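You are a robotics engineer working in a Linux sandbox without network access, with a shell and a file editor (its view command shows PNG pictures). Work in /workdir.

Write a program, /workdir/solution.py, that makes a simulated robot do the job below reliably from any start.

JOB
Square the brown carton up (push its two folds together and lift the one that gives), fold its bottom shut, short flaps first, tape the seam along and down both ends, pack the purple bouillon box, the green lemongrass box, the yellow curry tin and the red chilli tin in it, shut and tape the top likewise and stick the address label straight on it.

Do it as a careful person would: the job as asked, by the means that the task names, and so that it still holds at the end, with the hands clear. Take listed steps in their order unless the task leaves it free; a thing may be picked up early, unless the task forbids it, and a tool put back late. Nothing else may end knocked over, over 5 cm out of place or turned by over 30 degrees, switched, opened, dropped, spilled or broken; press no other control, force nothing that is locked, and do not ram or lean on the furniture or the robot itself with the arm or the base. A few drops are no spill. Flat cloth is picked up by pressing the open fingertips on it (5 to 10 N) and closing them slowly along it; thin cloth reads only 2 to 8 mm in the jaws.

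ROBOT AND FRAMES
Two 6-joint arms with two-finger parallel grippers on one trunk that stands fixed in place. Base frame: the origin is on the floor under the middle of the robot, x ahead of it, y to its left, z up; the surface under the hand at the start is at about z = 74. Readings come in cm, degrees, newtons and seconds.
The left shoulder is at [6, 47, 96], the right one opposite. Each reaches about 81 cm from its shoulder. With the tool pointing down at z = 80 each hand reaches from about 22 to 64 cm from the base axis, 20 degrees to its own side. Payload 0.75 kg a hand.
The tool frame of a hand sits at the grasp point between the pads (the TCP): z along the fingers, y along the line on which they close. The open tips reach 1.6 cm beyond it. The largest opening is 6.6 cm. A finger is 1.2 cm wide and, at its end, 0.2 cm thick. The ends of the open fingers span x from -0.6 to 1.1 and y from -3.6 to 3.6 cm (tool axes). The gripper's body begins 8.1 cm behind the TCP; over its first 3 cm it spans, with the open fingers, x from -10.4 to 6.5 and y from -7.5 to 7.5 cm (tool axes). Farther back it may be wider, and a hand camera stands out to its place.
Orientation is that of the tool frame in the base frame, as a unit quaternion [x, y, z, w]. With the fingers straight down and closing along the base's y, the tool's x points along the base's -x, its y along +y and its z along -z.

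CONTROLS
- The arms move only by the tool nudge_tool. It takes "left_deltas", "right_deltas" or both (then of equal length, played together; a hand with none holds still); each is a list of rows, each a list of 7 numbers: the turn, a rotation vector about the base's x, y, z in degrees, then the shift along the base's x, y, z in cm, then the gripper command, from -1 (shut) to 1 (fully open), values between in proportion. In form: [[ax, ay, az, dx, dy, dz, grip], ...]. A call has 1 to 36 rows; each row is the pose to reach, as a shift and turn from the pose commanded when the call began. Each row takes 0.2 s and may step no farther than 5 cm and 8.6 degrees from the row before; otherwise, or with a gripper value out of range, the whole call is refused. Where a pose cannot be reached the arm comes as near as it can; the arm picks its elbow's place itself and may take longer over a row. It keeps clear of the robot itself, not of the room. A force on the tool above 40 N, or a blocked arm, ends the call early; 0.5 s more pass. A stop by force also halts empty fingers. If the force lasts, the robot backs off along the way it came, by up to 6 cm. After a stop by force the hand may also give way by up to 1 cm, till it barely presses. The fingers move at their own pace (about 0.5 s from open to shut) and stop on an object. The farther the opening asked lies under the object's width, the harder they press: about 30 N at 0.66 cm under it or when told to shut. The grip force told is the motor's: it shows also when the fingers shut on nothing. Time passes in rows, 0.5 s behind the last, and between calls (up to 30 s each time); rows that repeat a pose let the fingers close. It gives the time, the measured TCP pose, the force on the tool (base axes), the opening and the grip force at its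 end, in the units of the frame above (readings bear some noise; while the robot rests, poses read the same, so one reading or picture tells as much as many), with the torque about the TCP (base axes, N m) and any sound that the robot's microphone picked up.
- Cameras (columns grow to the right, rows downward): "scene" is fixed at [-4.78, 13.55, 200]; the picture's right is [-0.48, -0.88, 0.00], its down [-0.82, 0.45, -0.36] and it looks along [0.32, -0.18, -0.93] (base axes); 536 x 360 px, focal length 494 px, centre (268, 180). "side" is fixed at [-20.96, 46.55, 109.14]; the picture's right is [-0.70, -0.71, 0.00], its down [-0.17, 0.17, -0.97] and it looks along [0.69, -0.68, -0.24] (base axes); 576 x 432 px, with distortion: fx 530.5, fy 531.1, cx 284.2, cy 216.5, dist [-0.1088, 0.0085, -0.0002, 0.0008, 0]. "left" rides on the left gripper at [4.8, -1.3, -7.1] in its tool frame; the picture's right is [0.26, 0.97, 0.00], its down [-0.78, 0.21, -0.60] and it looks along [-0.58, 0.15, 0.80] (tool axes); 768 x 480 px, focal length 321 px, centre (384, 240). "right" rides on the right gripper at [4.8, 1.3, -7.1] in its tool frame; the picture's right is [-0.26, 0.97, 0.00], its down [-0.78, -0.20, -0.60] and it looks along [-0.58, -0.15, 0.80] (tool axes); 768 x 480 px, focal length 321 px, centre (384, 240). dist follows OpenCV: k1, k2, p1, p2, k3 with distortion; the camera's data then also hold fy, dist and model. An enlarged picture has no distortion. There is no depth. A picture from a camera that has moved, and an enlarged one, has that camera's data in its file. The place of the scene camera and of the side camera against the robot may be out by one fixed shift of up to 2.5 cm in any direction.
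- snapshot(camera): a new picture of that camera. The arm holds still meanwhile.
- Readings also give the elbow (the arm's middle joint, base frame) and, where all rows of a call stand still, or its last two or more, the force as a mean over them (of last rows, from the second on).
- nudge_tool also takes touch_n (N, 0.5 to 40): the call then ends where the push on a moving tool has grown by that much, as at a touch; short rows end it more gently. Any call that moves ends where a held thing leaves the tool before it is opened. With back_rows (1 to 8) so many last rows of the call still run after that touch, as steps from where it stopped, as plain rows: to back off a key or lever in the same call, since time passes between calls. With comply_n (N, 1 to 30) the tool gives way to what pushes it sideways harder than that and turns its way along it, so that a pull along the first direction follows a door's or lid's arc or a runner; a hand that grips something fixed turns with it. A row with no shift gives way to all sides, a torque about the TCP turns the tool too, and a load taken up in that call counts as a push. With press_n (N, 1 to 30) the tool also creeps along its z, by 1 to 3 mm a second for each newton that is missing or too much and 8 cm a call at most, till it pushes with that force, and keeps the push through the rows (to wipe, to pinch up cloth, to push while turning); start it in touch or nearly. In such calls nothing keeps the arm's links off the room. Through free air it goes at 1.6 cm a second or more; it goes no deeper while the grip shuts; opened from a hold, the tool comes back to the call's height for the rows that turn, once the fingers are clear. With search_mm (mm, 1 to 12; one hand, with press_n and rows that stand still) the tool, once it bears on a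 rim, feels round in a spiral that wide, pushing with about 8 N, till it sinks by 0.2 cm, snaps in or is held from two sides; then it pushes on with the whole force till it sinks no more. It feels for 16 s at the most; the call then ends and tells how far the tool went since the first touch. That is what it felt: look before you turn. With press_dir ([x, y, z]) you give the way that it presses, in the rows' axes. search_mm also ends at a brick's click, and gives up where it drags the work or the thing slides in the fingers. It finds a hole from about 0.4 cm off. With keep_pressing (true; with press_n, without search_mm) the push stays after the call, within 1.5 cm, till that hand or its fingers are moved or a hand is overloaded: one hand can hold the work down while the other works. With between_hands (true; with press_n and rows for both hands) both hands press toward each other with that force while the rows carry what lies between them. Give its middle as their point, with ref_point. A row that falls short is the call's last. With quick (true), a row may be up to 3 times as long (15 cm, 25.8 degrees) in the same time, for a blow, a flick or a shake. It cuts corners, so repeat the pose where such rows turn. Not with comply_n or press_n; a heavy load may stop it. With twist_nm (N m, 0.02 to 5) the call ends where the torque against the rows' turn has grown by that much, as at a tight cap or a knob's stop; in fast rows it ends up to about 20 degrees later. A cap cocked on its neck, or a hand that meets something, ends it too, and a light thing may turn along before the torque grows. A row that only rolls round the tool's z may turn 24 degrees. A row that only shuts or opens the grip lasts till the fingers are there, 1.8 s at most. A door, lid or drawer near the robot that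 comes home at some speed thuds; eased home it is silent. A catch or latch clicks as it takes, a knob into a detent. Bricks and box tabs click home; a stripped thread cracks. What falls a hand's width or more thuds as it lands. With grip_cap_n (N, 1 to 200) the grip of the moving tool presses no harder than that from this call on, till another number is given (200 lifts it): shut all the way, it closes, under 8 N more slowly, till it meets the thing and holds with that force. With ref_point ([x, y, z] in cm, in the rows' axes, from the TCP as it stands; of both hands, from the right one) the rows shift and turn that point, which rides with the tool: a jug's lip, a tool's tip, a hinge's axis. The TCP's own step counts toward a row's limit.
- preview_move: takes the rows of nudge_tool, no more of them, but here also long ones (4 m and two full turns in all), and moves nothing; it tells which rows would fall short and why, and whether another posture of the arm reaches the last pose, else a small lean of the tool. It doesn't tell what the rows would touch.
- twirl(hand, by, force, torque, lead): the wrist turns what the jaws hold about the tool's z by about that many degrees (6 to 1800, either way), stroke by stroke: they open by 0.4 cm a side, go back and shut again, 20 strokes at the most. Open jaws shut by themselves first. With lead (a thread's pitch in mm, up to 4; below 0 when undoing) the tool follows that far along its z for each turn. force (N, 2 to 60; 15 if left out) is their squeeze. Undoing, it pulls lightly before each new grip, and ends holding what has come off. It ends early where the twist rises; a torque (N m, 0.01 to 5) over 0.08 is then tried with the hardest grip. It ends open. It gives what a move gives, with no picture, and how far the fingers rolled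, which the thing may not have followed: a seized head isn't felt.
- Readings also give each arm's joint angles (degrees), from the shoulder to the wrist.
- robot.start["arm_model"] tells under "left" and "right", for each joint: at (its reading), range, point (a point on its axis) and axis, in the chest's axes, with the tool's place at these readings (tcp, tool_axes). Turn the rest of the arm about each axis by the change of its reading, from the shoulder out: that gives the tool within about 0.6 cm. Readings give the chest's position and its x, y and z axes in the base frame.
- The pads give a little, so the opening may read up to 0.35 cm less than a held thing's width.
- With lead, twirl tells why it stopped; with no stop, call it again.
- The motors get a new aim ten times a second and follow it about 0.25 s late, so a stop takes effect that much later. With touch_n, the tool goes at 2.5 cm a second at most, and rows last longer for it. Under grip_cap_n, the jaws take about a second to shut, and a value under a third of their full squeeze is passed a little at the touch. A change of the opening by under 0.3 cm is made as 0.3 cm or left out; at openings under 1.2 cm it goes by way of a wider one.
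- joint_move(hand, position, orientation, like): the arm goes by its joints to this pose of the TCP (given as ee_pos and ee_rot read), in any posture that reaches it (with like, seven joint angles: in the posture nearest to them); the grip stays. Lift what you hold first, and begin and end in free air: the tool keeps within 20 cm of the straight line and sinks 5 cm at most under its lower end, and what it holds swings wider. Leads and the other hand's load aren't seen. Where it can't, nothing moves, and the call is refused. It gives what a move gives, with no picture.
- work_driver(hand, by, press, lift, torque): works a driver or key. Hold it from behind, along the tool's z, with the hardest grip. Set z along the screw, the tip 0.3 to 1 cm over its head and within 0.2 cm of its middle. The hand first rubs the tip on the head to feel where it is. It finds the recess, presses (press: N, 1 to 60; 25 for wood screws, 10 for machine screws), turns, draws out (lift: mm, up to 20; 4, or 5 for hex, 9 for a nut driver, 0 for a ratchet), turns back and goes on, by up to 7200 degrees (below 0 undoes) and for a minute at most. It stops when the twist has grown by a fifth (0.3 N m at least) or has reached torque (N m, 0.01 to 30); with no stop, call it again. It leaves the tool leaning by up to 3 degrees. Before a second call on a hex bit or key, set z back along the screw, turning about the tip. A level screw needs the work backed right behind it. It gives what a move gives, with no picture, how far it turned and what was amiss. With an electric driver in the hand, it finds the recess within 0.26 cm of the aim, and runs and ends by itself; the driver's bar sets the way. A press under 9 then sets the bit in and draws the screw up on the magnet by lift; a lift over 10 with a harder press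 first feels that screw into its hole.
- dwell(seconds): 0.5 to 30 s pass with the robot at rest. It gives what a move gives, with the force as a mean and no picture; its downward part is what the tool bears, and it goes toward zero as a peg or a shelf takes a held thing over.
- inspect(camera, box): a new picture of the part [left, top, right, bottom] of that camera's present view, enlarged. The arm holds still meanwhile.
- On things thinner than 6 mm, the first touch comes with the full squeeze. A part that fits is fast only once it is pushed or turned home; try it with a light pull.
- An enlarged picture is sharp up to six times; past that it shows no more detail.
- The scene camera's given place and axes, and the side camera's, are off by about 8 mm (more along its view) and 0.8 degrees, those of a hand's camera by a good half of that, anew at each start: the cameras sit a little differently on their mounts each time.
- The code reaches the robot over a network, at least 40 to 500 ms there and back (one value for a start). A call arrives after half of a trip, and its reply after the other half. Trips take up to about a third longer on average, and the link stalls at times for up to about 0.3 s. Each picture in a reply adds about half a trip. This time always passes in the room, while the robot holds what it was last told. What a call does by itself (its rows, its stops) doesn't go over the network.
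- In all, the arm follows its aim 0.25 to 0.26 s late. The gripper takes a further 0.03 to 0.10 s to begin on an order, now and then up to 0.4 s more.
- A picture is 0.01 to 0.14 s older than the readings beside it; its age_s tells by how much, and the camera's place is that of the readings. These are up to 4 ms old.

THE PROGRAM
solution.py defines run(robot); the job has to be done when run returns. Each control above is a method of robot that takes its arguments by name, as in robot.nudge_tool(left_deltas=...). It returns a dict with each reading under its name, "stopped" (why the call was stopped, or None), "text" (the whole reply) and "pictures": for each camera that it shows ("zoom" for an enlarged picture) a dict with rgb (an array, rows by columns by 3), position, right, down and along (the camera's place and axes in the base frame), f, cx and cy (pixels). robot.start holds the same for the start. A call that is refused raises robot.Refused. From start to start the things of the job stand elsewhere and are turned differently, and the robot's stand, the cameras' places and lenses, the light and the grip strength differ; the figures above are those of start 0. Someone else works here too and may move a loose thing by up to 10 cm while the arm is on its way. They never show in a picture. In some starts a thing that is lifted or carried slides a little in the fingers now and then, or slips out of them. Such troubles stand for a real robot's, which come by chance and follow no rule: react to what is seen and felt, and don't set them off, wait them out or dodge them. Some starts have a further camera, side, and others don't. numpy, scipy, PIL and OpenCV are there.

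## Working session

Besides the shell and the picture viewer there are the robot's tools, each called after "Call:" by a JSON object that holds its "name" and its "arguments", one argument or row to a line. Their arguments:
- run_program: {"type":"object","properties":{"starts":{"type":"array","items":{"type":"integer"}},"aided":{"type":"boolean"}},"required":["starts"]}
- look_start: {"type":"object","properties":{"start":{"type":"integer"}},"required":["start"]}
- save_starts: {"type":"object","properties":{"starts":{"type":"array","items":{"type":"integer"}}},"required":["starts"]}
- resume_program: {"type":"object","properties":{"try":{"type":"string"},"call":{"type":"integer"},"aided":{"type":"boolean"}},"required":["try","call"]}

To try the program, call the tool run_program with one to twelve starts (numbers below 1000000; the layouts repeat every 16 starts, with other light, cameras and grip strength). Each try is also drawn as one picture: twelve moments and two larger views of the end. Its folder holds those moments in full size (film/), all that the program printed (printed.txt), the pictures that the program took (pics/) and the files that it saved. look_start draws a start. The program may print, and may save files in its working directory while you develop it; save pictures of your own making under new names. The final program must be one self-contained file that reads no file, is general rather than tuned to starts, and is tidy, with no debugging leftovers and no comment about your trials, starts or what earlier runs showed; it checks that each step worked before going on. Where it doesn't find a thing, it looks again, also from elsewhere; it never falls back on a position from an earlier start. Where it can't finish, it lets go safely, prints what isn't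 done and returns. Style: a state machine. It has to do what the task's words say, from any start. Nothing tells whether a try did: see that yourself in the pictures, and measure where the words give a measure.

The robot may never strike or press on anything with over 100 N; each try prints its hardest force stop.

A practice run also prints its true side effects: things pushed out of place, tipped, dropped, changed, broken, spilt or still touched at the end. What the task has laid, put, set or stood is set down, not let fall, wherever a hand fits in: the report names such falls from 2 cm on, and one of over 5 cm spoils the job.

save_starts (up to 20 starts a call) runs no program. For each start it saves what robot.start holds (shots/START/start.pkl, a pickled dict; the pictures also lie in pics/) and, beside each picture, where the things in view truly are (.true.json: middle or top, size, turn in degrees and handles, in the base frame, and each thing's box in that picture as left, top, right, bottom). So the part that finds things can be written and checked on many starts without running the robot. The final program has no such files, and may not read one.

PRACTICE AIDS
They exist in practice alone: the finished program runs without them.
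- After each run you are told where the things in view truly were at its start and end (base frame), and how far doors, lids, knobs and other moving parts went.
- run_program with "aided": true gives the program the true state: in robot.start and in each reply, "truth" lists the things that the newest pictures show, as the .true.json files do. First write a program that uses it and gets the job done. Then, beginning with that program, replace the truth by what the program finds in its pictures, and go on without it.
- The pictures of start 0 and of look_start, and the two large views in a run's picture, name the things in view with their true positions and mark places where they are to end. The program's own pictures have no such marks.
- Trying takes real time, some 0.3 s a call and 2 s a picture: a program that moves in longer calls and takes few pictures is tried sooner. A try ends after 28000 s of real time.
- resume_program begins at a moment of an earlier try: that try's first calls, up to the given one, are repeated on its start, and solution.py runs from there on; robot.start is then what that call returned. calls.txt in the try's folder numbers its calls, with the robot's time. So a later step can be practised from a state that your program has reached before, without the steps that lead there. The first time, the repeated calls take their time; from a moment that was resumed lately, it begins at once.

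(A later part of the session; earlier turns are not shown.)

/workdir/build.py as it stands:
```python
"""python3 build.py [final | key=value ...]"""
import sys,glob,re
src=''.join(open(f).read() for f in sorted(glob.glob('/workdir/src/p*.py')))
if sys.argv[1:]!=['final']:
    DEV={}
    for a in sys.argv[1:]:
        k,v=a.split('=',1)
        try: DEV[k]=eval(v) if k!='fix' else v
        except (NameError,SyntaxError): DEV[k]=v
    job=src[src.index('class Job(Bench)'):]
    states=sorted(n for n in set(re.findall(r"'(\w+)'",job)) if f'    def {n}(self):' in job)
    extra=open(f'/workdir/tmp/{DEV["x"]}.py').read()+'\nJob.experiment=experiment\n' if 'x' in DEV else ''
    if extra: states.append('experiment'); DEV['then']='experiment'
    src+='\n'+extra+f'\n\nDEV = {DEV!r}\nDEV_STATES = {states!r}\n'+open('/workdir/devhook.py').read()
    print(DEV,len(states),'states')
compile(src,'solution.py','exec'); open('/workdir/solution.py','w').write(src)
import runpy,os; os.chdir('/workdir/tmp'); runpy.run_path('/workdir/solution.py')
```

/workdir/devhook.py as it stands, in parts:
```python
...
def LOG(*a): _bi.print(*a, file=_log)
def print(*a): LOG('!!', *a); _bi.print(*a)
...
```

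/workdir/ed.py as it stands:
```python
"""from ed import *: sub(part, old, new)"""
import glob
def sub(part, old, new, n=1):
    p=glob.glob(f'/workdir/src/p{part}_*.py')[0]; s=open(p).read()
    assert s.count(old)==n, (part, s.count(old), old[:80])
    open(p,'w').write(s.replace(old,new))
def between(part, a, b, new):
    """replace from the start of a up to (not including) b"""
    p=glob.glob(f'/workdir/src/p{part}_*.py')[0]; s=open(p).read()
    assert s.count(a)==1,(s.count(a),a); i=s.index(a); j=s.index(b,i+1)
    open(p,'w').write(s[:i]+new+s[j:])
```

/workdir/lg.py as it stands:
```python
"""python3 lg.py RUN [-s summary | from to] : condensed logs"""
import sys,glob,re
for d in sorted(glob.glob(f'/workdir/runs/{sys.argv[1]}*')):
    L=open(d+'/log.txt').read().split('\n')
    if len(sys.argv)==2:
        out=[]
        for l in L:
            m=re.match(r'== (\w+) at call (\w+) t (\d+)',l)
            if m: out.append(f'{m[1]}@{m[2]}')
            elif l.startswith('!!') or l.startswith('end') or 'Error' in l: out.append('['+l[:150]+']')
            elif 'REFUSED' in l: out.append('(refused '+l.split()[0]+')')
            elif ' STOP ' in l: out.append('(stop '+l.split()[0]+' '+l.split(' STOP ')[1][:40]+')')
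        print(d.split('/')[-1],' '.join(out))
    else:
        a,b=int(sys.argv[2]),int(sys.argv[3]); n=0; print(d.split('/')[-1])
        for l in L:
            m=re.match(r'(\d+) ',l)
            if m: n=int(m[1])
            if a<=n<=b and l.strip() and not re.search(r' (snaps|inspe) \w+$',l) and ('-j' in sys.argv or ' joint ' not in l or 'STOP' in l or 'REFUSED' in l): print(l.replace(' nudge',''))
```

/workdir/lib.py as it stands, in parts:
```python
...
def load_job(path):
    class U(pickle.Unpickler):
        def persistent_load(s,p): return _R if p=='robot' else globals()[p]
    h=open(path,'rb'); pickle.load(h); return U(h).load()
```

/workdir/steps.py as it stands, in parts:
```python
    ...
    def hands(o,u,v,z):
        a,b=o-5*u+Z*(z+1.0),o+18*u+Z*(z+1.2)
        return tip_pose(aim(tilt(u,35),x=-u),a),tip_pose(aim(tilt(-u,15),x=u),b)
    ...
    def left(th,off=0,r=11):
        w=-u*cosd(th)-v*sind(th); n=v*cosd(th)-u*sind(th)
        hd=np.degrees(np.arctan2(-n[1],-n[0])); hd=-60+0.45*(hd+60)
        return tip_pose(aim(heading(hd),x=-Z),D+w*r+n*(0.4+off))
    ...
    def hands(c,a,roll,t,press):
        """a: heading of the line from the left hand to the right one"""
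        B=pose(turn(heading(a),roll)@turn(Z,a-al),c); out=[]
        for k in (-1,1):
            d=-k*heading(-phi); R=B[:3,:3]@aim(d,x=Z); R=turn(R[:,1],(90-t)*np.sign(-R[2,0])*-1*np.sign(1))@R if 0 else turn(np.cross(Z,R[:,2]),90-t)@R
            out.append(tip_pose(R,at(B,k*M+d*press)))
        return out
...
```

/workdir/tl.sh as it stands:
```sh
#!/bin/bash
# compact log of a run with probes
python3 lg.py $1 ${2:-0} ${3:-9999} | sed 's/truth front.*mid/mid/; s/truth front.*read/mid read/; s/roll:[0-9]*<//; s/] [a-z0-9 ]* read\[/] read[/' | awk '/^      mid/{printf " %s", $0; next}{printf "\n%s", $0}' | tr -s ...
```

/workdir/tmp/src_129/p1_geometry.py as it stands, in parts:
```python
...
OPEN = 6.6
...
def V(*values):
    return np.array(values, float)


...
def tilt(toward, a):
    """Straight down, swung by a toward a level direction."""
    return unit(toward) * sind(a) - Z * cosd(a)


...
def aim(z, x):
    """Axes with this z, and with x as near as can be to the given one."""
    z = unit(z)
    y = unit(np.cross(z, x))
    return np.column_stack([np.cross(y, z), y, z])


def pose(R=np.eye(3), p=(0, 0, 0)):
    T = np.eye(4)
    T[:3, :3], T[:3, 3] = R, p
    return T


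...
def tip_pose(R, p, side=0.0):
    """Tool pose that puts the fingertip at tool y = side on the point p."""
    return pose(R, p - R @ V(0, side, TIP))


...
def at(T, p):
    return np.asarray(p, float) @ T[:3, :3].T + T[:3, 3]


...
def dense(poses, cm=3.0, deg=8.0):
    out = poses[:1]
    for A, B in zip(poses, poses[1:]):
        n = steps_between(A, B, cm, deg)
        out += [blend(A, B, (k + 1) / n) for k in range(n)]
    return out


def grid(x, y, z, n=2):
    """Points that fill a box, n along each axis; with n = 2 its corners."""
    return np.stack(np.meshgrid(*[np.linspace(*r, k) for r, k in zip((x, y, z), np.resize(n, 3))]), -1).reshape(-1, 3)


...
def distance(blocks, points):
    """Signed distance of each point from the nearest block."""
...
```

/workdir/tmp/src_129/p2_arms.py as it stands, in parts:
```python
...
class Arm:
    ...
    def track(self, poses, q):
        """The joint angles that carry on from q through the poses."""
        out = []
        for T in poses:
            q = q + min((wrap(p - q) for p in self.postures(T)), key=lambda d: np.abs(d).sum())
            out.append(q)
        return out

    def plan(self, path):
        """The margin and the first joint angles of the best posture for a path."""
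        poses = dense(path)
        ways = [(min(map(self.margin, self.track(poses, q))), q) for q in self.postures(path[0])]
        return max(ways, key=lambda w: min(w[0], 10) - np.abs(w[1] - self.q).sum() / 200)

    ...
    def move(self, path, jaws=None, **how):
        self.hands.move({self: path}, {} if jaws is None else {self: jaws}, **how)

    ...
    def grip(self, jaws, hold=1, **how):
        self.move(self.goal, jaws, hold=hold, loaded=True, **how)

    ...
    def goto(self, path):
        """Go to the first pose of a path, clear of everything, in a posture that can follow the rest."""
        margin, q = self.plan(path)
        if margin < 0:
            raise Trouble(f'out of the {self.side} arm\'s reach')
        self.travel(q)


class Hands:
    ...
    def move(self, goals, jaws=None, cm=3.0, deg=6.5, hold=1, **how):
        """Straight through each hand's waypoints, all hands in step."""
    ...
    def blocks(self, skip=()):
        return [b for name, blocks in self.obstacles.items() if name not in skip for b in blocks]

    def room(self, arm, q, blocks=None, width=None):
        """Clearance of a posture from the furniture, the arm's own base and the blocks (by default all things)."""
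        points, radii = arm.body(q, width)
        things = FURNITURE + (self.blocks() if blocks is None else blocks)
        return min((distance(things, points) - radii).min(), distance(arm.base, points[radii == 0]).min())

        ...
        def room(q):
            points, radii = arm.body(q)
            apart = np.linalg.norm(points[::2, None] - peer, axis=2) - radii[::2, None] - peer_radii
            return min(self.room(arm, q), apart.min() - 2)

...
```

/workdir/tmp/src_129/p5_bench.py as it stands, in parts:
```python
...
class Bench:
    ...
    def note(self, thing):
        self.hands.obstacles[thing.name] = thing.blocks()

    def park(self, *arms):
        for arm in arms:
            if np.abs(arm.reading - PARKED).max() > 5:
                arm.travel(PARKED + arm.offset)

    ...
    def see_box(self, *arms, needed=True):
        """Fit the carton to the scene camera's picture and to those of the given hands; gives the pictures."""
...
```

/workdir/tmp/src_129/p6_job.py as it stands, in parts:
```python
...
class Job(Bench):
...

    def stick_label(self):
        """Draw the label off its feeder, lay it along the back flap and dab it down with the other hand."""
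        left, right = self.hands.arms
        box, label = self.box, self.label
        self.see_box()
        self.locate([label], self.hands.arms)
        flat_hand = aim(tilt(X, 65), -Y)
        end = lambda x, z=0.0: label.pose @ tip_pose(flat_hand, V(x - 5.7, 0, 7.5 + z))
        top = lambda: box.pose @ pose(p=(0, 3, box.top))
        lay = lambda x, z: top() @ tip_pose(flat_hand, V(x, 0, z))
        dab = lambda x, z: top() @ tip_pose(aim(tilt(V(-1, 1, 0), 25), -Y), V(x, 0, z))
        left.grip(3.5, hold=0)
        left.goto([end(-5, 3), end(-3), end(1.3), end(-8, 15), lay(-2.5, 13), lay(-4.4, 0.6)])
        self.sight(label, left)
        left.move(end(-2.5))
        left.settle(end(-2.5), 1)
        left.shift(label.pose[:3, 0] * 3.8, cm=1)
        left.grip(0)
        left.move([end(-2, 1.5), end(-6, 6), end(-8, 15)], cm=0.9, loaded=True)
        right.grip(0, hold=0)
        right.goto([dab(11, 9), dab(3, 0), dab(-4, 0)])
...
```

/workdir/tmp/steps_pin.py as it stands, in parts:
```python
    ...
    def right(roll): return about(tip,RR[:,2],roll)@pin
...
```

```bash
cd /workdir; cat > tmp/lab2.py <<'EOF'
from lib import *
for f in sorted(glob.glob('runs/129_*/job_*stick_label.pkl'))+sorted(glob.glob('runs/116_start7[069]/job_*stick_label.pkl')):
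    j=load_job(f); box,label,left,right=j.box,j.label,j.left,j.right; out=[]
    for d in (0,2,4,6):
        B=box.pose@pose(p=d*X)
        flat_hand = aim(tilt(X, 65), -Y)
        end = lambda x, z=0.0: label.pose @ tip_pose(flat_hand, V(x - 5.7, 0, 7.5 + z))
        lay = lambda x, z: B @ pose(p=(0, 3, box.top)) @ tip_pose(flat_hand, V(x, 0, z))
        dab = lambda x, z: B @ pose(p=(0, 3, box.top)) @ tip_pose(aim(tilt(V(-1, 1, 0), 25), -Y), V(x, 0, z))
        path=[end(-5, 3), end(-2.5), end(1.3), end(-2,1.5),end(-6,6),end(-8, 15), lay(-2.5, 13), lay(-4.4, 0.6)]
        P=np.vstack([at(T,left.shapes[4]) for T in dense(path[:6],1)])
        G=at(B,grid((-11.4,11.4),(-7.9,7.9),(1,10),(8,6,3)))
        out.append(f'{d}: r{distance(box.blocks(),P-d*box.pose[:3,0]).min():4.1f} m{left.plan(path)[0]:3.0f}/{right.plan([dab(11,9),dab(3,0),dab(-4,0)])[0]:3.0f} g{distance(j.gun.blocks(),G).min():4.1f}')
    pk=[]
    for s in (1,-1):
        poke=lambda x,z: box.pose@tip_pose(aim(tilt(X,30),s*X),V(x-11.4,0,z))
        p=[poke(-3,14),poke(-3,5),poke(4,5)]; m,q=left.plan(p)
        pk.append(f'{m:3.0f} {left.room(left.track(p,q)[1]) if 0 else j.hands.room(left,left.track(p,q)[1],width=6):4.1f}')
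    print(f[14:16],label.place.round(),box.state[:3].round(),' | '.join(out),pk)
EOF
PYTHONPATH=.:$PYTHONPATH python3 tmp/lab2.py
```

```text
72 [ 63.  22. -14.] [ 43. -14. -43.] 0: r20.8 m 12/ 36 g 2.7 | 2: r21.8 m 11/ 34 g 0.7 | 4: r22.7 m 10/ 32 g-1.0 | 6: r23.7 m 10/ 28 g-1.0 [' 19  1.2', ' 19  2.2']
73 [ 57.   9. -13.] [ 41. -15. -46.] 0: r 7.7 m 12/ 40 g15.0 | 2: r 8.8 m 11/ 40 g13.1 | 4: r 9.9 m 11/ 39 g11.4 | 6: r11.1 m 10/ 37 g 9.6 [' 19 -0.1', ' 19  2.2']
74 [57. 13.  2.] [ 42. -13. -44.] 0: r 5.8 m 10/ 38 g17.8 | 2: r 7.0 m  9/ 37 g16.7 | 4: r 8.5 m  9/ 35 g15.8 | 6: r 9.9 m  8/ 33 g14.9 [' 21  0.3', ' 21  2.3']
75 [ 64.  15. -11.] [ 43. -14. -45.] 0: r13.0 m  7/ 38 g 9.6 | 2: r13.9 m  7/ 37 g 7.9 | 4: r14.9 m  7/ 35 g 6.1 | 6: r16.0 m  6/ 32 g 4.5 [' 22  1.2', ' 22  2.2']
80 [55.  8.  1.] [ 42. -15. -45.] 0: r 2.9 m  9/ 40 g21.9 | 2: r 4.3 m  9/ 39 g20.1 | 4: r 5.7 m  8/ 38 g18.3 | 6: r 7.2 m  8/ 36 g16.6 [' 20  0.2', ' 20  2.3']
81 [57.  9.  5.] [ 42. -14. -44.] 0: r 2.1 m 12/ 38 g21.0 | 2: r 3.0 m 11/ 37 g19.4 | 4: r 4.3 m 11/ 35 g17.8 | 6: r 5.8 m 10/ 33 g16.3 [' 19  0.6', ' 19  2.3']
82 [56.  8.  5.] [ 41. -14. -42.] 0: r 1.8 m 13/ 40 g16.8 | 2: r 2.4 m 12/ 38 g15.1 | 4: r 3.5 m 11/ 36 g13.6 | 6: r 4.9 m 11/ 33 g12.1 [' 20 -1.2', ' 20  1.7']
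83 [58. 19. 10.] [ 42. -14. -43.] 0: r 9.9 m 13/ 39 g 8.3 | 2: r11.2 m 13/ 37 g 7.4 | 4: r12.6 m 12/ 35 g 6.7 | 6: r14.1 m 12/ 33 g 6.4 [' 20  0.3', ' 20  2.2']
84 [57. 16. 10.] [ 42. -15. -42.] 0: r 8.4 m 15/ 39 g 7.7 | 2: r 9.6 m 14/ 37 g 6.3 | 4: r11.0 m 14/ 34 g 5.0 | 6: r12.5 m 13/ 32 g 4.0 [' 19 -0.2', ' 19  2.4']
85 [ 57.  12. -24.] [ 41. -14. -43.] 0: r11.8 m 11/ 39 g11.4 | 2: r12.6 m 10/ 38 g 9.8 | 4: r13.6 m 10/ 36 g 8.3 | 6: r14.7 m  9/ 34 g 6.9 [' 22 -0.7', ' 22  1.9']
86 [61. 20.  1.] [ 42. -14. -46.] 0: r14.5 m  8/ 40 g 6.5 | 2: r15.7 m  7/ 39 g 4.7 | 4: r17.0 m  7/ 38 g 2.9 | 6: r18.4 m  6/ 37 g 1.2 [' 20  0.5', ' 20  2.3']
87 [56.  8. 24.] [ 41. -14. -42.] 0: r-1.5 m  7/ 40 g16.8 | 2: r-0.1 m  7/ 38 g15.4 | 4: r 1.5 m  7/ 36 g14.1 | 6: r 1.5 m  7/ 34 g12.9 [' 21 -1.2', ' 21  1.6']
87 [56.  8. 24.] [ 41. -14. -42.] 0: r-1.4 m  7/ 40 g16.8 | 2: r-0.1 m  7/ 38 g15.4 | 4: r 1.6 m  7/ 36 g14.1 | 6: r 1.6 m  7/ 34 g12.9 [' 21 -1.3', ' 21  1.6']
70 [61. 20.  1.] [ 42. -14. -43.] 0: r14.9 m 12/ 39 g 7.1 | 2: r16.0 m 12/ 38 g 5.4 | 4: r17.2 m 11/ 36 g 3.9 | 6: r18.5 m 11/ 34 g 2.5 [' 21 -0.7', ' 21  1.9']
76 [53. 11. -3.] [ 42. -13. -38.] 0: r 5.3 m 16/ 34 g23.6 | 2: r 6.4 m 15/ 32 g21.8 | 4: r 7.6 m 14/ 28 g20.0 | 6: r 9.0 m 14/ 22 g18.3 [' 21 -1.6', ' 21  1.6']
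79 [59. 16.  9.] [ 41. -15. -40.] 0: r 9.0 m 15/ 40 g13.8 | 2: r 9.8 m 14/ 38 g12.6 | 4: r10.8 m 14/ 35 g11.7 | 6: r11.9 m 13/ 32 g10.9 [' 19 -1.8', ' 19  1.2']
```

```bash
cd /workdir; sed -n 108,440p src/p6_job.py
```

```text
    @staticmethod
    def scoop_pose(T, v, z):
        return T @ tip_pose(aim(tilt(Y, SCOOP_TILT), X), V(PINCH_U, v, z), 3.5)

    @staticmethod
    def raising(T, table, *stages):
        """Tool poses under the carton's near edge, by its angle, by how far its far edge has slid on and by the opening."""
        return [T @ pose(aim(tilt(Y, min(SCOOP_TILT, 92 - BENT - a)), X), V(PINCH_U, 12.7 + slid, table + 0.5) - TUBE * V(0, cosd(a), -sind(a)))
                @ pose(p=(0, -width / 2, SCOOP_DEPTH - TIP)) for a, slid, width in stages]

    def scoop_path(self, T):
        return [self.scoop_pose(T, -13.8, z) for z in (8, 0)] + self.raising(T, 0, (5, 0, OPEN), (45, 1, 0), (90, -13, 0))

    def holding_down(self, T, blocks):
        """The left hand's way down onto the flat carton, as near to the right hand as it reaches, or None."""
        for x, y in ((3, -2), (1, -3), (-1, -4), (-3, -4)):
            p = at(T, (x, y, 1.2))
            for lean in (25, 35, 44):
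                path = [tip_pose(aim(tilt((p - self.left.shoulder) * (1, 1, 0), lean), -Z), p + Z * z) for z in (7, 0)]
                if self.hands.allows(self.left, path, blocks, OPEN):
                    return path
        return None

    def sweep(self, place):
        """Places that the flat carton passes on its way to a new one."""
        return [place_of(blend(self.flat.posed(self.flat.place) @ pose(p=7.5 * X), on_table(*place) @ pose(p=7.5 * X), t) @ pose(p=-7.5 * X))
                for t in np.linspace(0, 1, 5)]

    def in_the_way(self, blocks):
        return [good for good in self.goods if distance(blocks, at(good.pose, good.hull)).min() < 0.4]

    def scoop_place(self):
        """The nearest place of the flat carton at which the right hand has room to scoop it up."""
        rim = grid(*self.flat.extents[0][:2], (1, 1), 9)[::9]
        fixed, now = self.gun.blocks() + self.label.blocks(), at(self.flat.pose, rim)
        low, high = np.minimum(now.min(0), (0, -49, 0)), np.maximum(now.max(0), (63, 20, 99))
        room = min(0.8, distance(fixed, now).min() - 0.05)
        moves = [(np.hypot(x, y) + 0.3 * abs(a), x, y, a) for x in np.arange(-9, 18, 1.5) for y in np.arange(-12, 13, 1.5) for a in range(-24, 41, 4)]
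        best = None
        for cost, x, y, a in sorted(moves):
            if best and cost > best[0]:
                break
            middle = at(self.flat.pose, 7.5 * X) + (x, y, 0)
            place = place_of(pose(turn(Z, self.flat.place[2] + a), middle) @ pose(p=-7.5 * X))
            T, spare = on_table(*place), 0.9 * (cost > 0)
            start = self.scoop_pose(T, -13.8, 0)
            hand = at(start, self.right.shapes[-1])
            if min(start[0, 3] - self.edge + 1.5, distance(FURNITURE[1:], hand).min() + 0.3, distance(fixed, hand).min() - 0.5) < spare:
                continue
            hold = self.right.plan(self.scoop_path(T))[0] > 5 + spare * 3 and self.holding_down(shifted(T, V(1, -1, 0) * (0.4 + 0.6 * spare)), fixed)
            if not hold:
                continue
            way = self.sweep(place)
            swept = np.vstack([at(on_table(*p), rim) for p in way])
            if distance(fixed, swept).min() > room and (swept >= low - 0.1).all() and (swept <= high + 0.1).all():
                blocks = [b for p in way[1:] if cost > 0 for b in self.flat.blocks(p)]
                blocks += [block(T, (2, 22), (-28, -12), (0, 5)), block(hold[1], (-3, 8), (-4, 4), (-12, -6))]
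                cost += 7 * len(self.in_the_way(blocks))
                if not best or cost < best[0]:
                    best = cost, place, blocks
        if not best:
            raise Trouble('no room to pick the carton up')
        return best[1:]

    def make_room(self):
        """Clear the goods from where the carton is worked on, and draw it to where it can be picked up."""
        self.park(self.left, self.right)
        self.locate([self.flat] + self.goods, self.hands.arms)
        place, needed = self.scoop_place()
        needed += [block(on_table(*self.work), (-15, 15), (-15, 15), (0, 18), 15)]
        blocking = self.in_the_way(needed) or [good for good in self.goods if not self.gettable(good, good.place)]
        if blocking:
            if not any(self.move_aside(good, needed) for good in blocking):
                self.no_plan('no free place for the goods')
            return 'make_room'
        if norm(place - self.flat.place) < 0.1:
            return 'stand_up'
        arm, old = self.right, self.flat.place
        away = bearing(at(self.flat.pose, 7.5 * X) - arm.shoulder) - old[2]
        K = tip_pose(aim(tilt(heading(away), 15), -heading(away)), V(7.5, 0, 1.0))
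        arm.grip(OPEN, hold=0)
        arm.goto([shifted(self.flat.pose @ K, Z * 6), on_table(*place) @ K])
        self.sight(self.flat, arm)
        arm.move(shifted(self.flat.pose @ K, Z * 1.0))
        arm.feel(-Z, 3)
        sink = arm.goal[2, 3] - (self.flat.pose @ K)[2, 3] - 0.3
        arm.move([shifted(on_table(*p) @ K, Z * sink) for p in self.sweep(place)], cm=1, deg=3, loaded=True)
        arm.shift(Z * 7, loaded=True)
        self.park(arm)
        self.locate([self.flat], self.hands.arms)
        if norm(self.flat.place - place) > 0.7 * norm(old - place) + 0.7:
            raise Trouble('the carton did not follow the hand')
        return 'make_room'

    def stand_up(self):
        """While the left hand holds the carton down, slide a finger under its back flap; raise it on its far edge and grip it."""
        left, arm = self.hands.arms
        self.hands.move({}, {left: OPEN, arm: OPEN}, hold=0)
        arm.goto(self.scoop_path(self.flat.pose))
        self.sight(self.flat, arm)
        hold = self.holding_down(self.flat.pose, self.hands.blocks(['carton']))
        if not hold:
            raise Trouble('no place to hold the carton down')
        left.goto(hold)
        left.move(shifted(hold[1], Z * 0.8), cm=2)
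        left.feel(-Z, 3.5)
        press = -Z * 2.3 + unit((left.shoulder - left.tip) * (1, 1, 0)) * 1.3
        left.shift(press, cm=0.8, loaded=True)
        self.sight(self.flat, arm)
        T = self.flat.pose
        arm.move(self.scoop_pose(T, -13.8, 0.8), cm=2)
        table = at(arm.feel(-Z, 3), (0, 3.5, TIP))[2] - TABLE
        scoop = lambda *steps: [self.scoop_pose(T, v, table + z) for v, z in steps]
        arm.move(scoop((-13.8, 0.25), (-11.8, 0.3)), cm=0.35, loaded=True)
        arm.move(scoop((-11.5, 1.8), (-10.7, 4.5)), cm=0.4, hold=10, loaded=True)
        arm.move(scoop((-11.3, 1.0), (-10.3, 0.7)), cm=0.7, loaded=True)
        if arm.lag @ T[:3, 1] > 0.9:
            raise Trouble('the finger did not get under the flap')
        left.move([shifted(left.goal, -1.3 * press), shifted(left.goal, Z * 10 - press)], cm=1.5, loaded=True)
        self.park(left)
        stages = [(a, a / 45, np.interp(a, (10, 33, 37), (OPEN, 1.3, 0))) for a in np.linspace(6, 39, 18)]
        stages += stages[-1:] * 3
        arm.play(self.raising(T, table, *stages), [width for *_, width in stages], loaded=True)
        if not 0.06 < arm.width < 0.55:
            raise Trouble('the back flap is not between the fingers')
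        rise = self.raising(T, table, (55, -2, 0), (70, -7, 0), (90, -13, 0))
        arm.move([shifted(R, Z * z) for R, z in zip(rise, (1, 2.5, 2.5))], cm=2, loaded=True, carrying=True)
        arm.shift(Z * (TABLE + TUBE - 1.5 - arm.tip[2]), cm=0.7, loaded=True)
        arm.grip(1.4)
        arm.shift(-Z * 2.3, cm=0.6, loaded=True)
        arm.grip(0, hold=2)
        if arm.width < 0.06:
            raise Trouble('missed the flap')
        self.depth = TABLE + TUBE - arm.tip[2]
        del self.hands.obstacles['carton']
        return 'square'

    def square(self):
        """With the carton in the air, push its left fold round until the creases stay square; then set it down."""
        left, right = self.hands.arms
        tip_level = TABLE + TUBE - self.depth
        back = pose(turn(Z, -45), (40.3, -13, TABLE + 7))
        held = lambda T: T @ tip_pose(aim(tilt(-Y, BENT), X), V(0, (FLAP - self.depth) * sind(BENT), tip_level - TABLE))
        right.move([shifted(blend(right.goal, held(back), 0.15), Z * 5), held(back)], carrying=True)
        self.hands.obstacles['carton'] = [block(back, (-25, 14), (-1.5, 1.5), (0, TUBE))]

        def post(angle, off=0.0):
            along, out = -heading(angle), heading(angle + 90)
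            pointing = -60 + 0.45 * (wrap(bearing(-out) - 45) + 60)
            return tip_pose(aim(heading(pointing), -Z), at(back, -9 * X + 11 * along + (0.4 + off) * out + Z * (TUBE - 9)))
        left.grip(0, hold=0)
        left.goto([shifted(post(0, 8), Z * 6), post(0, 6)] + [post(a) for a in range(0, 140, 20)])
        left.move([post(0, 6), post(0, 1)])
        self.box, first = Box((0, 0, -45), 88, False), 0
        for _ in range(3):
            left.move([post(a) for a in np.linspace(first, 152, 12)], cm=2, hold=5, loaded=True)
            left.move([post(a) for a in np.linspace(152, 85, 6)[1:]] + [post(80, 3)], loaded=True)
            first = 80
        left.move(post(80, 8))
        down = on_table(*self.work) @ pose(p=(-2, 6.8, 0))
        self.hands.move({left: shifted(left.goal, V(-3, 14, 4)), right: held(down)}, cm=1.5, loaded=True)
        right.grip(4)
        right.move(down @ tip_pose(aim(tilt(Y, 20), X), Z * (TUBE + 3)), loaded=True)
        self.box = Box(self.work, 88, False)
        self.note(self.box)
        self.park(left, right)
        self.see_box()
        if abs(self.box.state[3] - 90) > 9:
            raise Trouble('the carton is not square')
        self.done = 1
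        return 'short_flaps'

    # Folding

    def pinch_flap(self, arm, k, x, leans, goal=None, angles=()):
        """Take hold of a flap in a way that lets the hand carry the carton to a goal and turn the flap to the angles.
        Gives the tool's pose in the hinge's frame as a function of the flap's angle."""
        hinge, a0 = self.box.hinge(k), self.box.flaps[k]
        then = hinge if goal is None else on_table(*goal) @ inv(self.box.pose) @ hinge
        path = lambda how: ([hinge @ flap_pinch(a0, *how, r, x) for r in (10.5, 5.3)]
                            + [then @ flap_pinch(a, *how, 5.3, x) for a in (a0, *angles)])
        how = arm.choose([(camera, lean) for camera in (1, -1) for lean in leans], path)
        arm.grip(5, hold=0)
        arm.goto(path(how))
        self.see_box(arm)
        arm.move(self.box.hinge(k) @ flap_pinch(self.box.flaps[k], *how, 5.3, x), cm=1.5)
        arm.grip(0)
        if arm.width < 0.06:
            raise Trouble('missed the flap')
        return lambda a, r=5.3: flap_pinch(a, *how, r, x)

    def centre_box(self):
        """Slide the carton by its front flap, if that is still open, to where both hands can work on it."""
        box, arm = self.box, self.right
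        if box.flaps[FRONT] > 30 or norm(box.state[:2] - self.work[:2]) < 1.5 and abs(wrap(box.state[2] - self.work[2])) < 5.5:
            return
        pinch = self.pinch_flap(arm, FRONT, 3, (-30, -15, 0, 15, 30), self.work)
        start, K = box.pose, inv(box.pose) @ arm.goal
        arm.move([blend(start, on_table(*self.work), t) @ K for t in np.linspace(0, 1, 7)[1:]], cm=2, loaded=True)
        box.state[:3] = self.work
        arm.grip(3)
        arm.move(box.hinge(FRONT) @ pinch(box.flaps[FRONT], 12), loaded=True)
        self.see_box(arm)

    def short_flaps(self):
        """Fold each short flap right round to its wall, so that it stays level; the other hand steadies the carton."""
        left, right = self.hands.arms
        box = self.box
        if box.flaps[FRONT] > 30:
            return 'hold_shut' if box.flaps[BACK] > 50 else 'long_flaps'
        self.see_box()
        self.centre_box()
        if RIGHT in box.known:
            pinch = self.pinch_flap(right, RIGHT, 0, (0,), angles=(50,))
            hinge = box.hinge(RIGHT)
            box.known.remove(RIGHT)
            right.move([hinge @ pinch(a) for a in (17, 34, 50)], deg=6, hold=2, loaded=True)
            right.move([hinge @ pinch(a) for a in (35, 20)], hold=0, loaded=True)
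            right.grip(OPEN, hold=0)
            right.move(shifted(hinge @ pinch(10), Z * 4.5), loaded=True)
            box.flaps[RIGHT] = 20
            self.see_box(right)
        self.hands.move({}, {left: OPEN, right: OPEN}, hold=0)
        ready = lambda camera, first, out: [fingertip(on_flap(first, r, 1.2, -1.5 * camera), camera, out) for r in (10.5, 5.6)]
        stop = lambda camera, off: fingertip(V(-1.5 * camera, -0.45 - off, -1.2), camera, 35)
        first = {LEFT: min(box.flaps[LEFT], 0) - 8, RIGHT: min(box.flaps[RIGHT], 20) - 8}
        paths = {(right, RIGHT): lambda c: ready(c, first[RIGHT], 20) + [T for _, T, _ in tuck(c, first[RIGHT], 20)],
                 (left, LEFT): lambda c: [shifted(stop(c, 3), Z * 3), stop(c, 0)] + [T for _, T, _ in tuck(c, first[LEFT], 35)]}
        camera = {}
        for (arm, k), path in paths.items():
            placed = lambda c: [box.hinge(k) @ T for T in path(c)]
            camera[k] = arm.choose((1, -1), placed)
            arm.goto(placed(camera[k]))
        self.see_box(left, right)
        self.hands.move({left: [box.hinge(LEFT) @ stop(camera[LEFT], off) for off in (2, 0)],
                         right: box.hinge(RIGHT) @ ready(camera[RIGHT], first[RIGHT], 20)[1]}, cm=1.5)
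        if right.lag[2] < -1.2:
            box.flaps[RIGHT] = 0
            raise Trouble('a finger has landed on the right flap')
        way_back, blocked = {}, False
        for arm, k, out in ((right, RIGHT, 20), (left, LEFT, 35)):
            if arm is left:
                box.flaps[RIGHT] = 90
                self.see_box(left, needed=False)
                box.known.clear()
                left.move([box.hinge(k) @ T for T in (stop(camera[k], 1.5), ready(camera[k], first[k], out)[1])], loaded=True)
            rows = [(a, box.hinge(k) @ T, width) for a, T, width in tuck(camera[k], first[k], out)]
            _, poses, widths = zip(*rows + rows[-1:] * 4)
            arm.play(poses, widths, loaded=True)
            for _ in range(2):
                if arm.pose[2, 3] - poses[-1][2, 3] > 0.8:
                    arm.grip(widths[-1] + 1.4)
                    arm.move(poses[-1], cm=0.6, loaded=True)
                    arm.grip(widths[-1], hold=3)
            blocked |= arm.lag[2] < -2.2
            rows = [row[1:] for row in rows[::-1] if row[0] >= 88]
            way_back[arm] = rows + [(shifted(rows[-1][0], Z * z), OPEN) for z in (2, 4, 6, 7)]
        self.hands.call('dwell', seconds=4)
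        self.hands.play({arm: [T for T, _ in rows] for arm, rows in way_back.items()},
                        {arm: [w for _, w in rows] for arm, rows in way_back.items()}, loaded=True)
        box.flaps[[LEFT, RIGHT]] = 87
        self.hands.move({left: shifted(left.goal, Z * 3 - 7 * box.hinge(LEFT)[:3, 1]), right: shifted(right.goal, Z * 2 - 5 * box.hinge(RIGHT)[:3, 1] - 2 * box.pose[:3, 1])})
        views = self.see_box(left, right)
        box.flaps[[LEFT, RIGHT]] = [box.short_flap_angle(k, views) for k in (LEFT, RIGHT)]
        LOG('    short flaps', box.flaps)
        if blocked or box.flaps[[LEFT, RIGHT]].min() < 78:
            raise Trouble('a short flap does not stay down')
        return 'long_flaps'

    def long_flaps(self):
        """The left hand holds the back flap while the right one shuts the front flap; then it shuts its own and holds both down.
        Should a finger catch in the seam, the hand is set on anew."""
        left, right = self.hands.arms
        box = self.box

        def front(a, off=0.1):
            p = on_flap(a, np.interp(a, (50, 90), (5.5, 5.3)), off, 1.5) + give(a, 2.2)
            return box.hinge(FRONT) @ fingertip(p, -1, np.interp(a, (50, 90), (22, 28)))

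        def back(p, roll, width):
            R = aim(tilt(-X, 45), X)
            return box.hinge(BACK) @ tip_pose(turn(X, -roll) @ R, p + 5 * X, -np.sign(R[1, 1]) * width / 2)
        pinch = lambda a: back(on_flap(a, 5.3, -BOARD / 2) + Y * max(a, 0) / 60, a, 0)
        push = [(V(0, y, z), roll, width) for y, z, roll, width in
                ((6.1, 2.3, 54, 0.9), (6.5, 2.0, 48, 1.5), (6.9, 1.7, 42, 2.1), (7.1, 1.3, 36, 2.7), (7.1, 0.9, 30, 3.3), (7.1, 0.4, 24, 3.9),
                 (7.0, -0.1, 18, 4.5), (6.8, -0.7, 12, 4.5), (6.5, -1.3, 6, 4.5), (6.1, -2.0, 0, 4.5), (5.6, -2.6, 0, 4.5), (5.3, -3, 0, 4.5))]
        box.flaps[[FRONT, BACK]] = np.minimum(box.flaps[[FRONT, BACK]], 50)
        self.centre_box()
        self.hands.move({}, {left: 5, right: OPEN}, hold=0)
        a, b = min(box.flaps[FRONT], 45), min(box.flaps[BACK], 45)
        right.goto([front(a, 4), front(a), front(45), front(90)])
        left.goto([pinch(b) @ pose(p=-6.5 * Z), pinch(b), pinch(60), back(*push[-1])])
        self.see_box(left, right)
        a, b = min(box.flaps[FRONT], 45), min(box.flaps[BACK], 45)
        self.hands.move({left: pinch(b), right: front(a, 1.5)}, cm=1.5)
        left.grip(0)
        if left.width < 0.06:
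            raise Trouble('missed the back flap')
        b = min(b, 2)
        left.move(pinch(b), loaded=True)
        right.move([front(x) for x in np.r_[np.arange(a, 88, 15), 90, 96]], cm=0.8, loaded=True)
        if norm(right.lag) > 2.5:
            raise Trouble('the front flap is stuck')
        box.flaps[[FRONT, BACK]] = 90, b
        self.see_box(left, needed=False)
        self.hands.move({left: [pinch(x) for x in (15, 30, 45, 60)], right: front(96)}, deg=6, loaded=True)
        box.flaps[BACK] = 30
        push += push[-1:] * 3
        left.play([back(*row) for row in push], [width for *_, width in push], loaded=True)
        box.flaps[BACK] = 90
        if left.lag @ box.pose[:3, 1] < -0.7:
            left.move([back(V(0, 6, 2), 0, 4.5), back(*push[-1])], cm=1, hold=3, loaded=True)
        self.check_shut()
        right.shift(Z * 10 - 3 * box.pose[:3, 1], loaded=True)
        self.note(box)
        self.park(right)
        self.see_box(left)
        self.done = 5 if box.upright else 2
        return 'fetch_gun'

    def check_shut(self):
        """The left hand, which presses on both flaps, must have come to rest astride the seam at the height of shut flaps."""
        if abs(self.left.tip[2] - TABLE - self.box.top - 0.2) > 1 or abs(self.left.lag @ self.box.pose[:3, 1]) > 1.5:
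            raise Trouble('the long flaps are not shut')
        self.box.flaps[:], self.box.known = 90, {FRONT, RIGHT, BACK, LEFT}

    # Taping

    def gun_lift(self, home):
        """From the grip on the lying gun's handle: up, half round so that the camera is below, and tilted out."""
        arm, box = self.right, self.box
        grip, R = home[:3, 3], home[:3, :3]
```

```bash
cd /workdir; python3 - <<'EOF'
from ed import *
sub(6,'''    def stick_label(self):
''','''    def clear_of_box(self, path):
        """If the left hand would meet the shut carton on a path, slide the carton along its length with that hand's fingertips."""
        box, left = self.box, self.left
        hand = np.vstack([at(T, left.shapes[4]) for T in dense(path, 1)])
        cm = next((cm for cm in (0, 2, 3, 4, 5) if distance(box.blocks(), hand - cm * box.pose[:3, 0]).min() > 1.2), 6)
        if cm:
            poke = lambda x, z: box.pose @ tip_pose(aim(tilt(X, 30), -X), V(x - 11.2, 0, z))
            left.grip(OPEN, hold=0)
            left.goto([poke(-3, 14), poke(-3, 5), poke(cm, 5)])
            left.move([poke(-3, 5), poke(cm, 5), poke(cm - 3, 5), poke(cm - 3, 14)], cm=1, loaded=True)
            box.state[:2] += cm * box.pose[:2, 0]
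            self.note(box)
            self.park(left)
            self.see_box()

    def stick_label(self):
''')
sub(6,'''        left.grip(3.5, hold=0)
        left.goto([end(-5, 3)''','''        self.clear_of_box([end(-5, 3), end(-2.5), end(1.3), end(-2, 1.5), end(-6, 6)])
        left.grip(3.5, hold=0)
        left.goto([end(-5, 3)''')
sub(6,"        LOG('    short flaps', box.flaps)\n","")
EOF
python3 build.py src=129_start87 call=766 state=stick_label; cat devhook.py | head -60
```

```text
{'src': '129_start87', 'call': 766, 'state': 'stick_label'} 19 states


# ---- development hook (not part of the final program)
import sys as _sys, os as _os, pickle as _pk, glob as _glob, re as _re, traceback as _tb, time as _time, builtins as _bi
np.set_printoptions(precision=1, suppress=True, linewidth=220)
_log = open('log.txt', 'w', buffering=1)
def LOG(*a): _bi.print(*a, file=_log)
def print(*a): LOG('!!', *a); _bi.print(*a)
def _where():
    f, out = _sys._getframe(1), []
    while f:
        s = f.f_locals.get('self')
        if isinstance(s, Bench) and f.f_code.co_name not in ('run', 'g', '<lambda>', '<listcomp>', '<dictcomp>', '<genexpr>'): out.append(f'{f.f_code.co_name}:{f.f_lineno}')
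        f = f.f_back
    return '<'.join(out[:1] + out[1:][-1:])
def _drawn(view, solids, colour):
    im = np.ascontiguousarray(view.rgb[..., ::-1]); S = view.local(np.array(solids))
    for uv, W in view.outlines(S).values(): cv2.polylines(im, [np.round(np.clip(uv, -1e5, 1e5) * 8).astype(np.int32)], True, (255, 200, 0), 1, cv2.LINE_AA, 3)
    r = view.rim(S)
    if r:
        st = np.maximum(r[4], .9); f, g, h = find_edges(view.tint(colour), view.hidden(colour), r[2], r[3] * st[:, None], 5); hit = g & (np.abs(f * st / r[4]) < 3)
        for p, a, b in zip(r[2], hit, h):
            if a or not b: cv2.circle(im, tuple(np.round(p).astype(int).tolist()), 2, (0, 255, 0) if a else (0, 0, 255), -1)
    return im
class _Tap:
    def __init__(s, robot): s.robot, s.start, s.Refused, s.n, s.job, s.truth, s.move, s.t, s.fits = robot, robot.start, robot.Refused, 0, None, {}, None, 0, 0
    def __getattr__(s, name):
        def call(**k):
            s.n += 1
            try: r = getattr(s.robot, name)(**k)
            except s.Refused as e: LOG(s.n, _where(), name, 'REFUSED', str(e)[:200]); s.n -= 1; raise
            s.t = r.get('time_s', s.t)
            if 'right_moment' in r: s.last = r
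            if 'truth' in r: s.truth = {t['name']: t for t in r['truth']}
            line = f"{s.n} {s.t:.0f}s {_where()} {name[:5]}"
            if name in ('nudge_tool', 'joint_move', 'dwell'):
                s.move = s.n, r['time_s'], r['right_ee_pos']
                for a in s.job.hands.arms:
                    if a.side + '_deltas' in k or k.get('hand') == a.side:
                        a.read(r)
                        line += f" {a.side[0].upper()}{len(k.get(a.side + '_deltas', []))} tip{a.tip} " + (f"lag{a.lag} a{gap(a.goal, a.pose)[1]:.0f} F{a.force.round()} w{a.width:.2f}" + (f" M{(s.job.box.pose[:3, :3].T @ a.moment).round()}" if ('tape' in _where() or 'exper' in _where()) and a.side == 'right' else '') if name != 'joint_move' else f'q{a.q.round()}')
                text = r['text']; extra = _re.findall(r'(?:heard|sound)[^\n]*', text) + [l for l in text.split('\n') if 'short' in l]
                line += ''.join(' | ' + x[:200] for x in extra) + (f" STOP {r['stopped']}" if r['stopped'] else '')
            else: line += ' ' + k.get('camera', '')
            LOG(_re.sub(r'\[ +', '[', _re.sub(r' +', ' ', line)).replace('. ', ' ').replace('.]', ']'))
            if name == 'nudge_tool' and _where().split('<')[-1].split(':')[0] in DEV.get('probe', ()):
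                cv2.imwrite(f'f{s.n:03d}_probe.jpg', s.inspect(camera='scene', box=[160, 70, 428, 250])['pictures']['zoom']['rgb'][..., ::-1]); LOG('      ' + _true_box() + ''.join(_roller(v) for n, v in s.truth.items() if n == 'red tape gun' and 'tape' in _where()))
                if DEV.get('gunpics') and 'right_deltas' in k and 'red tape gun' in s.truth:
                    j, tr = s.job, dict(s.truth); v = j.eyes.hand(j.right)
                    _pk.dump(dict(png=cv2.imencode('.png', v.rgb)[1], f=v.f, centre=v.centre, camera=v.camera, white=j.eyes.white['right'], tool=j.right.pose, grip=j.gun_grip, B=_tap.B, box=j.box.pose @ pose(p=Z * j.box.top), gun=tr['red tape gun'], w=j.right.width, where=_where()), open(f'gun_{s.n:03d}.pkl', 'wb'))
            return r
        return call
def _roller(v):
    j, t = _tap.job, _tap.truth; B = j.box.pose @ pose(p=Z * j.box.top)
    out = f" read{at(inv(B), at(j.right.pose @ inv(j.gun_grip), ROLLER))} G{_tap.last.get('right_grip_force')}"
    if 'brown carton' in t and 'brown carton back wall' in t:
        a, b = V(*t['brown carton']['centre']), V(*t['brown carton back wall']['centre']); m = (a + b) / 2
        yaw = t['brown carton']['yaw']; yaw += 180 * (abs(wrap(yaw - j.box.state[2])) > 90)
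        _tap.B = pose(turn(Z, yaw), V(m[0], m[1], TABLE + j.box.top))
    else: _tap.B = B
```

Call:
{"name": "resume_program", "arguments": {
  "try": "129_start87",
  "call": 766,
  "aided": true
}}

```text
start 87: the program ran to its end; ended at 1122 s after 75 calls; force stops 0; side effects: none; picture: runs/130_start87/film.png
truly, at the start (base frame, cm): brown carton middle [49.2, -17.8, 74.2], turned -107.0 degrees; purple bouillon box middle [26.9, -7.8, 75.6], turned 107.0 degrees; brown carton inside top [45.0, -16.4, 81.8], turned -107.0 degrees; green lemongrass box middle [26.4, 12.0, 75.7], turned -57.0 degrees; yellow curry tin middle [42.3, 2.2, 75.9], turned -106.0 degrees; red chilli tin middle [44.3, 13.0, 75.8], turned 22.0 degrees; address label middle [55.7, 8.0, 81.5], turned -66.0 degrees; brown carton back bottom flap middle [36.3, -29.4, 75.1], turned to 0.0 degrees (shut 90.0, open 0.0); brown carton right bottom flap middle [35.6, -32.9, 74.4], turned to -0.0 degrees (shut 90.0, open 0.0); brown carton back wall middle [44.8, -32.1, 75.1], turned to 178.0 degrees (shut 90.0, open 0.0); brown carton front bottom flap middle [40.8, -15.1, 74.2], turned to 0.0 degrees (shut 90.0, open 0.0); brown carton left bottom flap middle [42.2, -11.9, 74.8], turned to 0.0 degrees (shut 90.0, open 0.0); brown carton left wall middle [50.3, -14.4, 74.8], turned to 2.0 degrees (shut 90.0, open 0.0); blue toothpick holder middle [26.2, 28.5, 76.9], turned -90.0 degrees; brown carton back top flap middle [53.3, -34.7, 75.1], turned to 0.0 degrees (shut 90.0, open 0.0); black pepper shaker middle [33.4, 31.5, 76.8], turned -90.0 degrees
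truly, at the end (base frame, cm): brown carton middle [49.6, -11.0, 79.2], turned -34.0 degrees; purple bouillon box middle [46.9, -13.8, 76.3], turned -28.0 degrees; brown carton inside top [45.3, -17.3, 74.8], turned -34.0 degrees; green lemongrass box middle [43.1, -20.2, 76.4], turned 147.0 degrees; yellow curry tin middle [47.6, -13.6, 79.8], turned 37.0 degrees; red chilli tin middle [43.5, -20.3, 79.9], turned 113.0 degrees; address label middle [47.9, -14.7, 87.6], turned -126.0 degrees; wooden leg middle [36.1, -68.2, 78.0], turned -90.0 degrees; wooden leg middle [36.1, -73.8, 78.0], turned -90.0 degrees; wooden leg middle [36.1, -79.4, 78.0], turned -90.0 degrees; thumb nut middle [29.1, -71.9, 74.6], turned -90.0 degrees; thumb nut middle [29.1, -66.3, 74.6], turned -90.0 degrees; wooden leg middle [36.1, -85.0, 78.0], turned -90.0 degrees; thumb nut middle [29.1, -77.5, 74.6], turned -90.0 degrees; snuffer lid middle [27.1, -85.4, 75.1], turned -90.0 degrees; steel drip dish middle [49.6, -68.5, 75.0], turned -90.0 degrees
truly, parts that move: brown carton back bottom flap turns from 90 (shut) to 0 (open) degrees: 0 at the start, -18.3 to 90.4 on the way, 90 at the end; brown carton right bottom flap turns from 90 (shut) to 0 (open) degrees: -0 at the start, -0.9 to 155.5 on the way, 89.7 at the end; brown carton back wall turns from 90 (shut) to 0 (open) degrees: 178 at the start, 45 to 178 on the way, 92.5 at the end; brown carton front bottom flap turns from 90 (shut) to 0 (open) degrees: 0 at the start, -0.1 to 90.4 on the way, 90 at the end; brown carton left bottom flap turns from 90 (shut) to 0 (open) degrees: 0 at the start, 0 to 154.3 on the way, 89.7 at the end; brown carton left wall turns from 90 (shut) to 0 (open) degrees: 2 at the start, 2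 to 135 on the way, 87.5 at the end; brown carton back top flap turns from 90 (shut) to 0 (open) degrees: 0 at the start, -54.2 to 90.5 on the way, 53.3 at the end; brown carton front top flap turns from 90 (shut) to 0 (open) degrees: 0 at the start, -52.7 to 90.4 on the way, 53.4 at the end
check_label: the label is not on the carton
check_label: the label is not on the carton
check_label: the label is not on the carton
check_label: the label is not on the carton
check_label: the label is not on the carton
check_label: the label is not on the carton
Not done: stick the label on.
```

```bash
cd /workdir; ./tl.sh 130_start87 0 80 200 | head -70; ls runs/130_start87
```

```text
130_start87
resumed /workdir/runs/129_start87/job_1057.1_stick_label.pkl [ 0. 0. -0.]
== stick_label at call 766 t 0 cpu 1

box_767.pkl
box_768.pkl
box_785.pkl
box_798.pkl
box_805.pkl
box_812.pkl
box_819.pkl
box_826.pkl
box_833.pkl
calls.txt
f767_001_0.jpg
f768_002_0.jpg
f768_002_1.jpg
f770_003_0.jpg
f774_004_0.jpg
f785_005_0.jpg
f785_005_1.jpg
f798_006_0.jpg
f799_007_0.jpg
f800_trouble_scene.jpg
f801_trouble_left.jpg
f802_trouble_right.jpg
f805_008_0.jpg
f806_009_0.jpg
f807_trouble_scene.jpg
f808_trouble_left.jpg
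f809_trouble_right.jpg
f812_010_0.jpg
f813_011_0.jpg
f814_trouble_scene.jpg
f815_trouble_left.jpg
f816_trouble_right.jpg
f819_012_0.jpg
f820_013_0.jpg
f821_trouble_scene.jpg
f822_trouble_left.jpg
f823_trouble_right.jpg
f826_014_0.jpg
f827_015_0.jpg
f828_trouble_scene.jpg
f829_trouble_left.jpg
f830_trouble_right.jpg
f833_016_0.jpg
f834_017_0.jpg
f835_trouble_scene.jpg
f836_trouble_left.jpg
f837_trouble_right.jpg
film
film.png
job_1057.1_stick_label.pkl
job_1103.5_check_label.pkl
job_1106.2_check_label.pkl
job_1108.8_check_label.pkl
job_1111.6_check_label.pkl
job_1114.3_check_label.pkl
job_1117.0_check_label.pkl
log.txt
pics
printed.txt
solution.py
```

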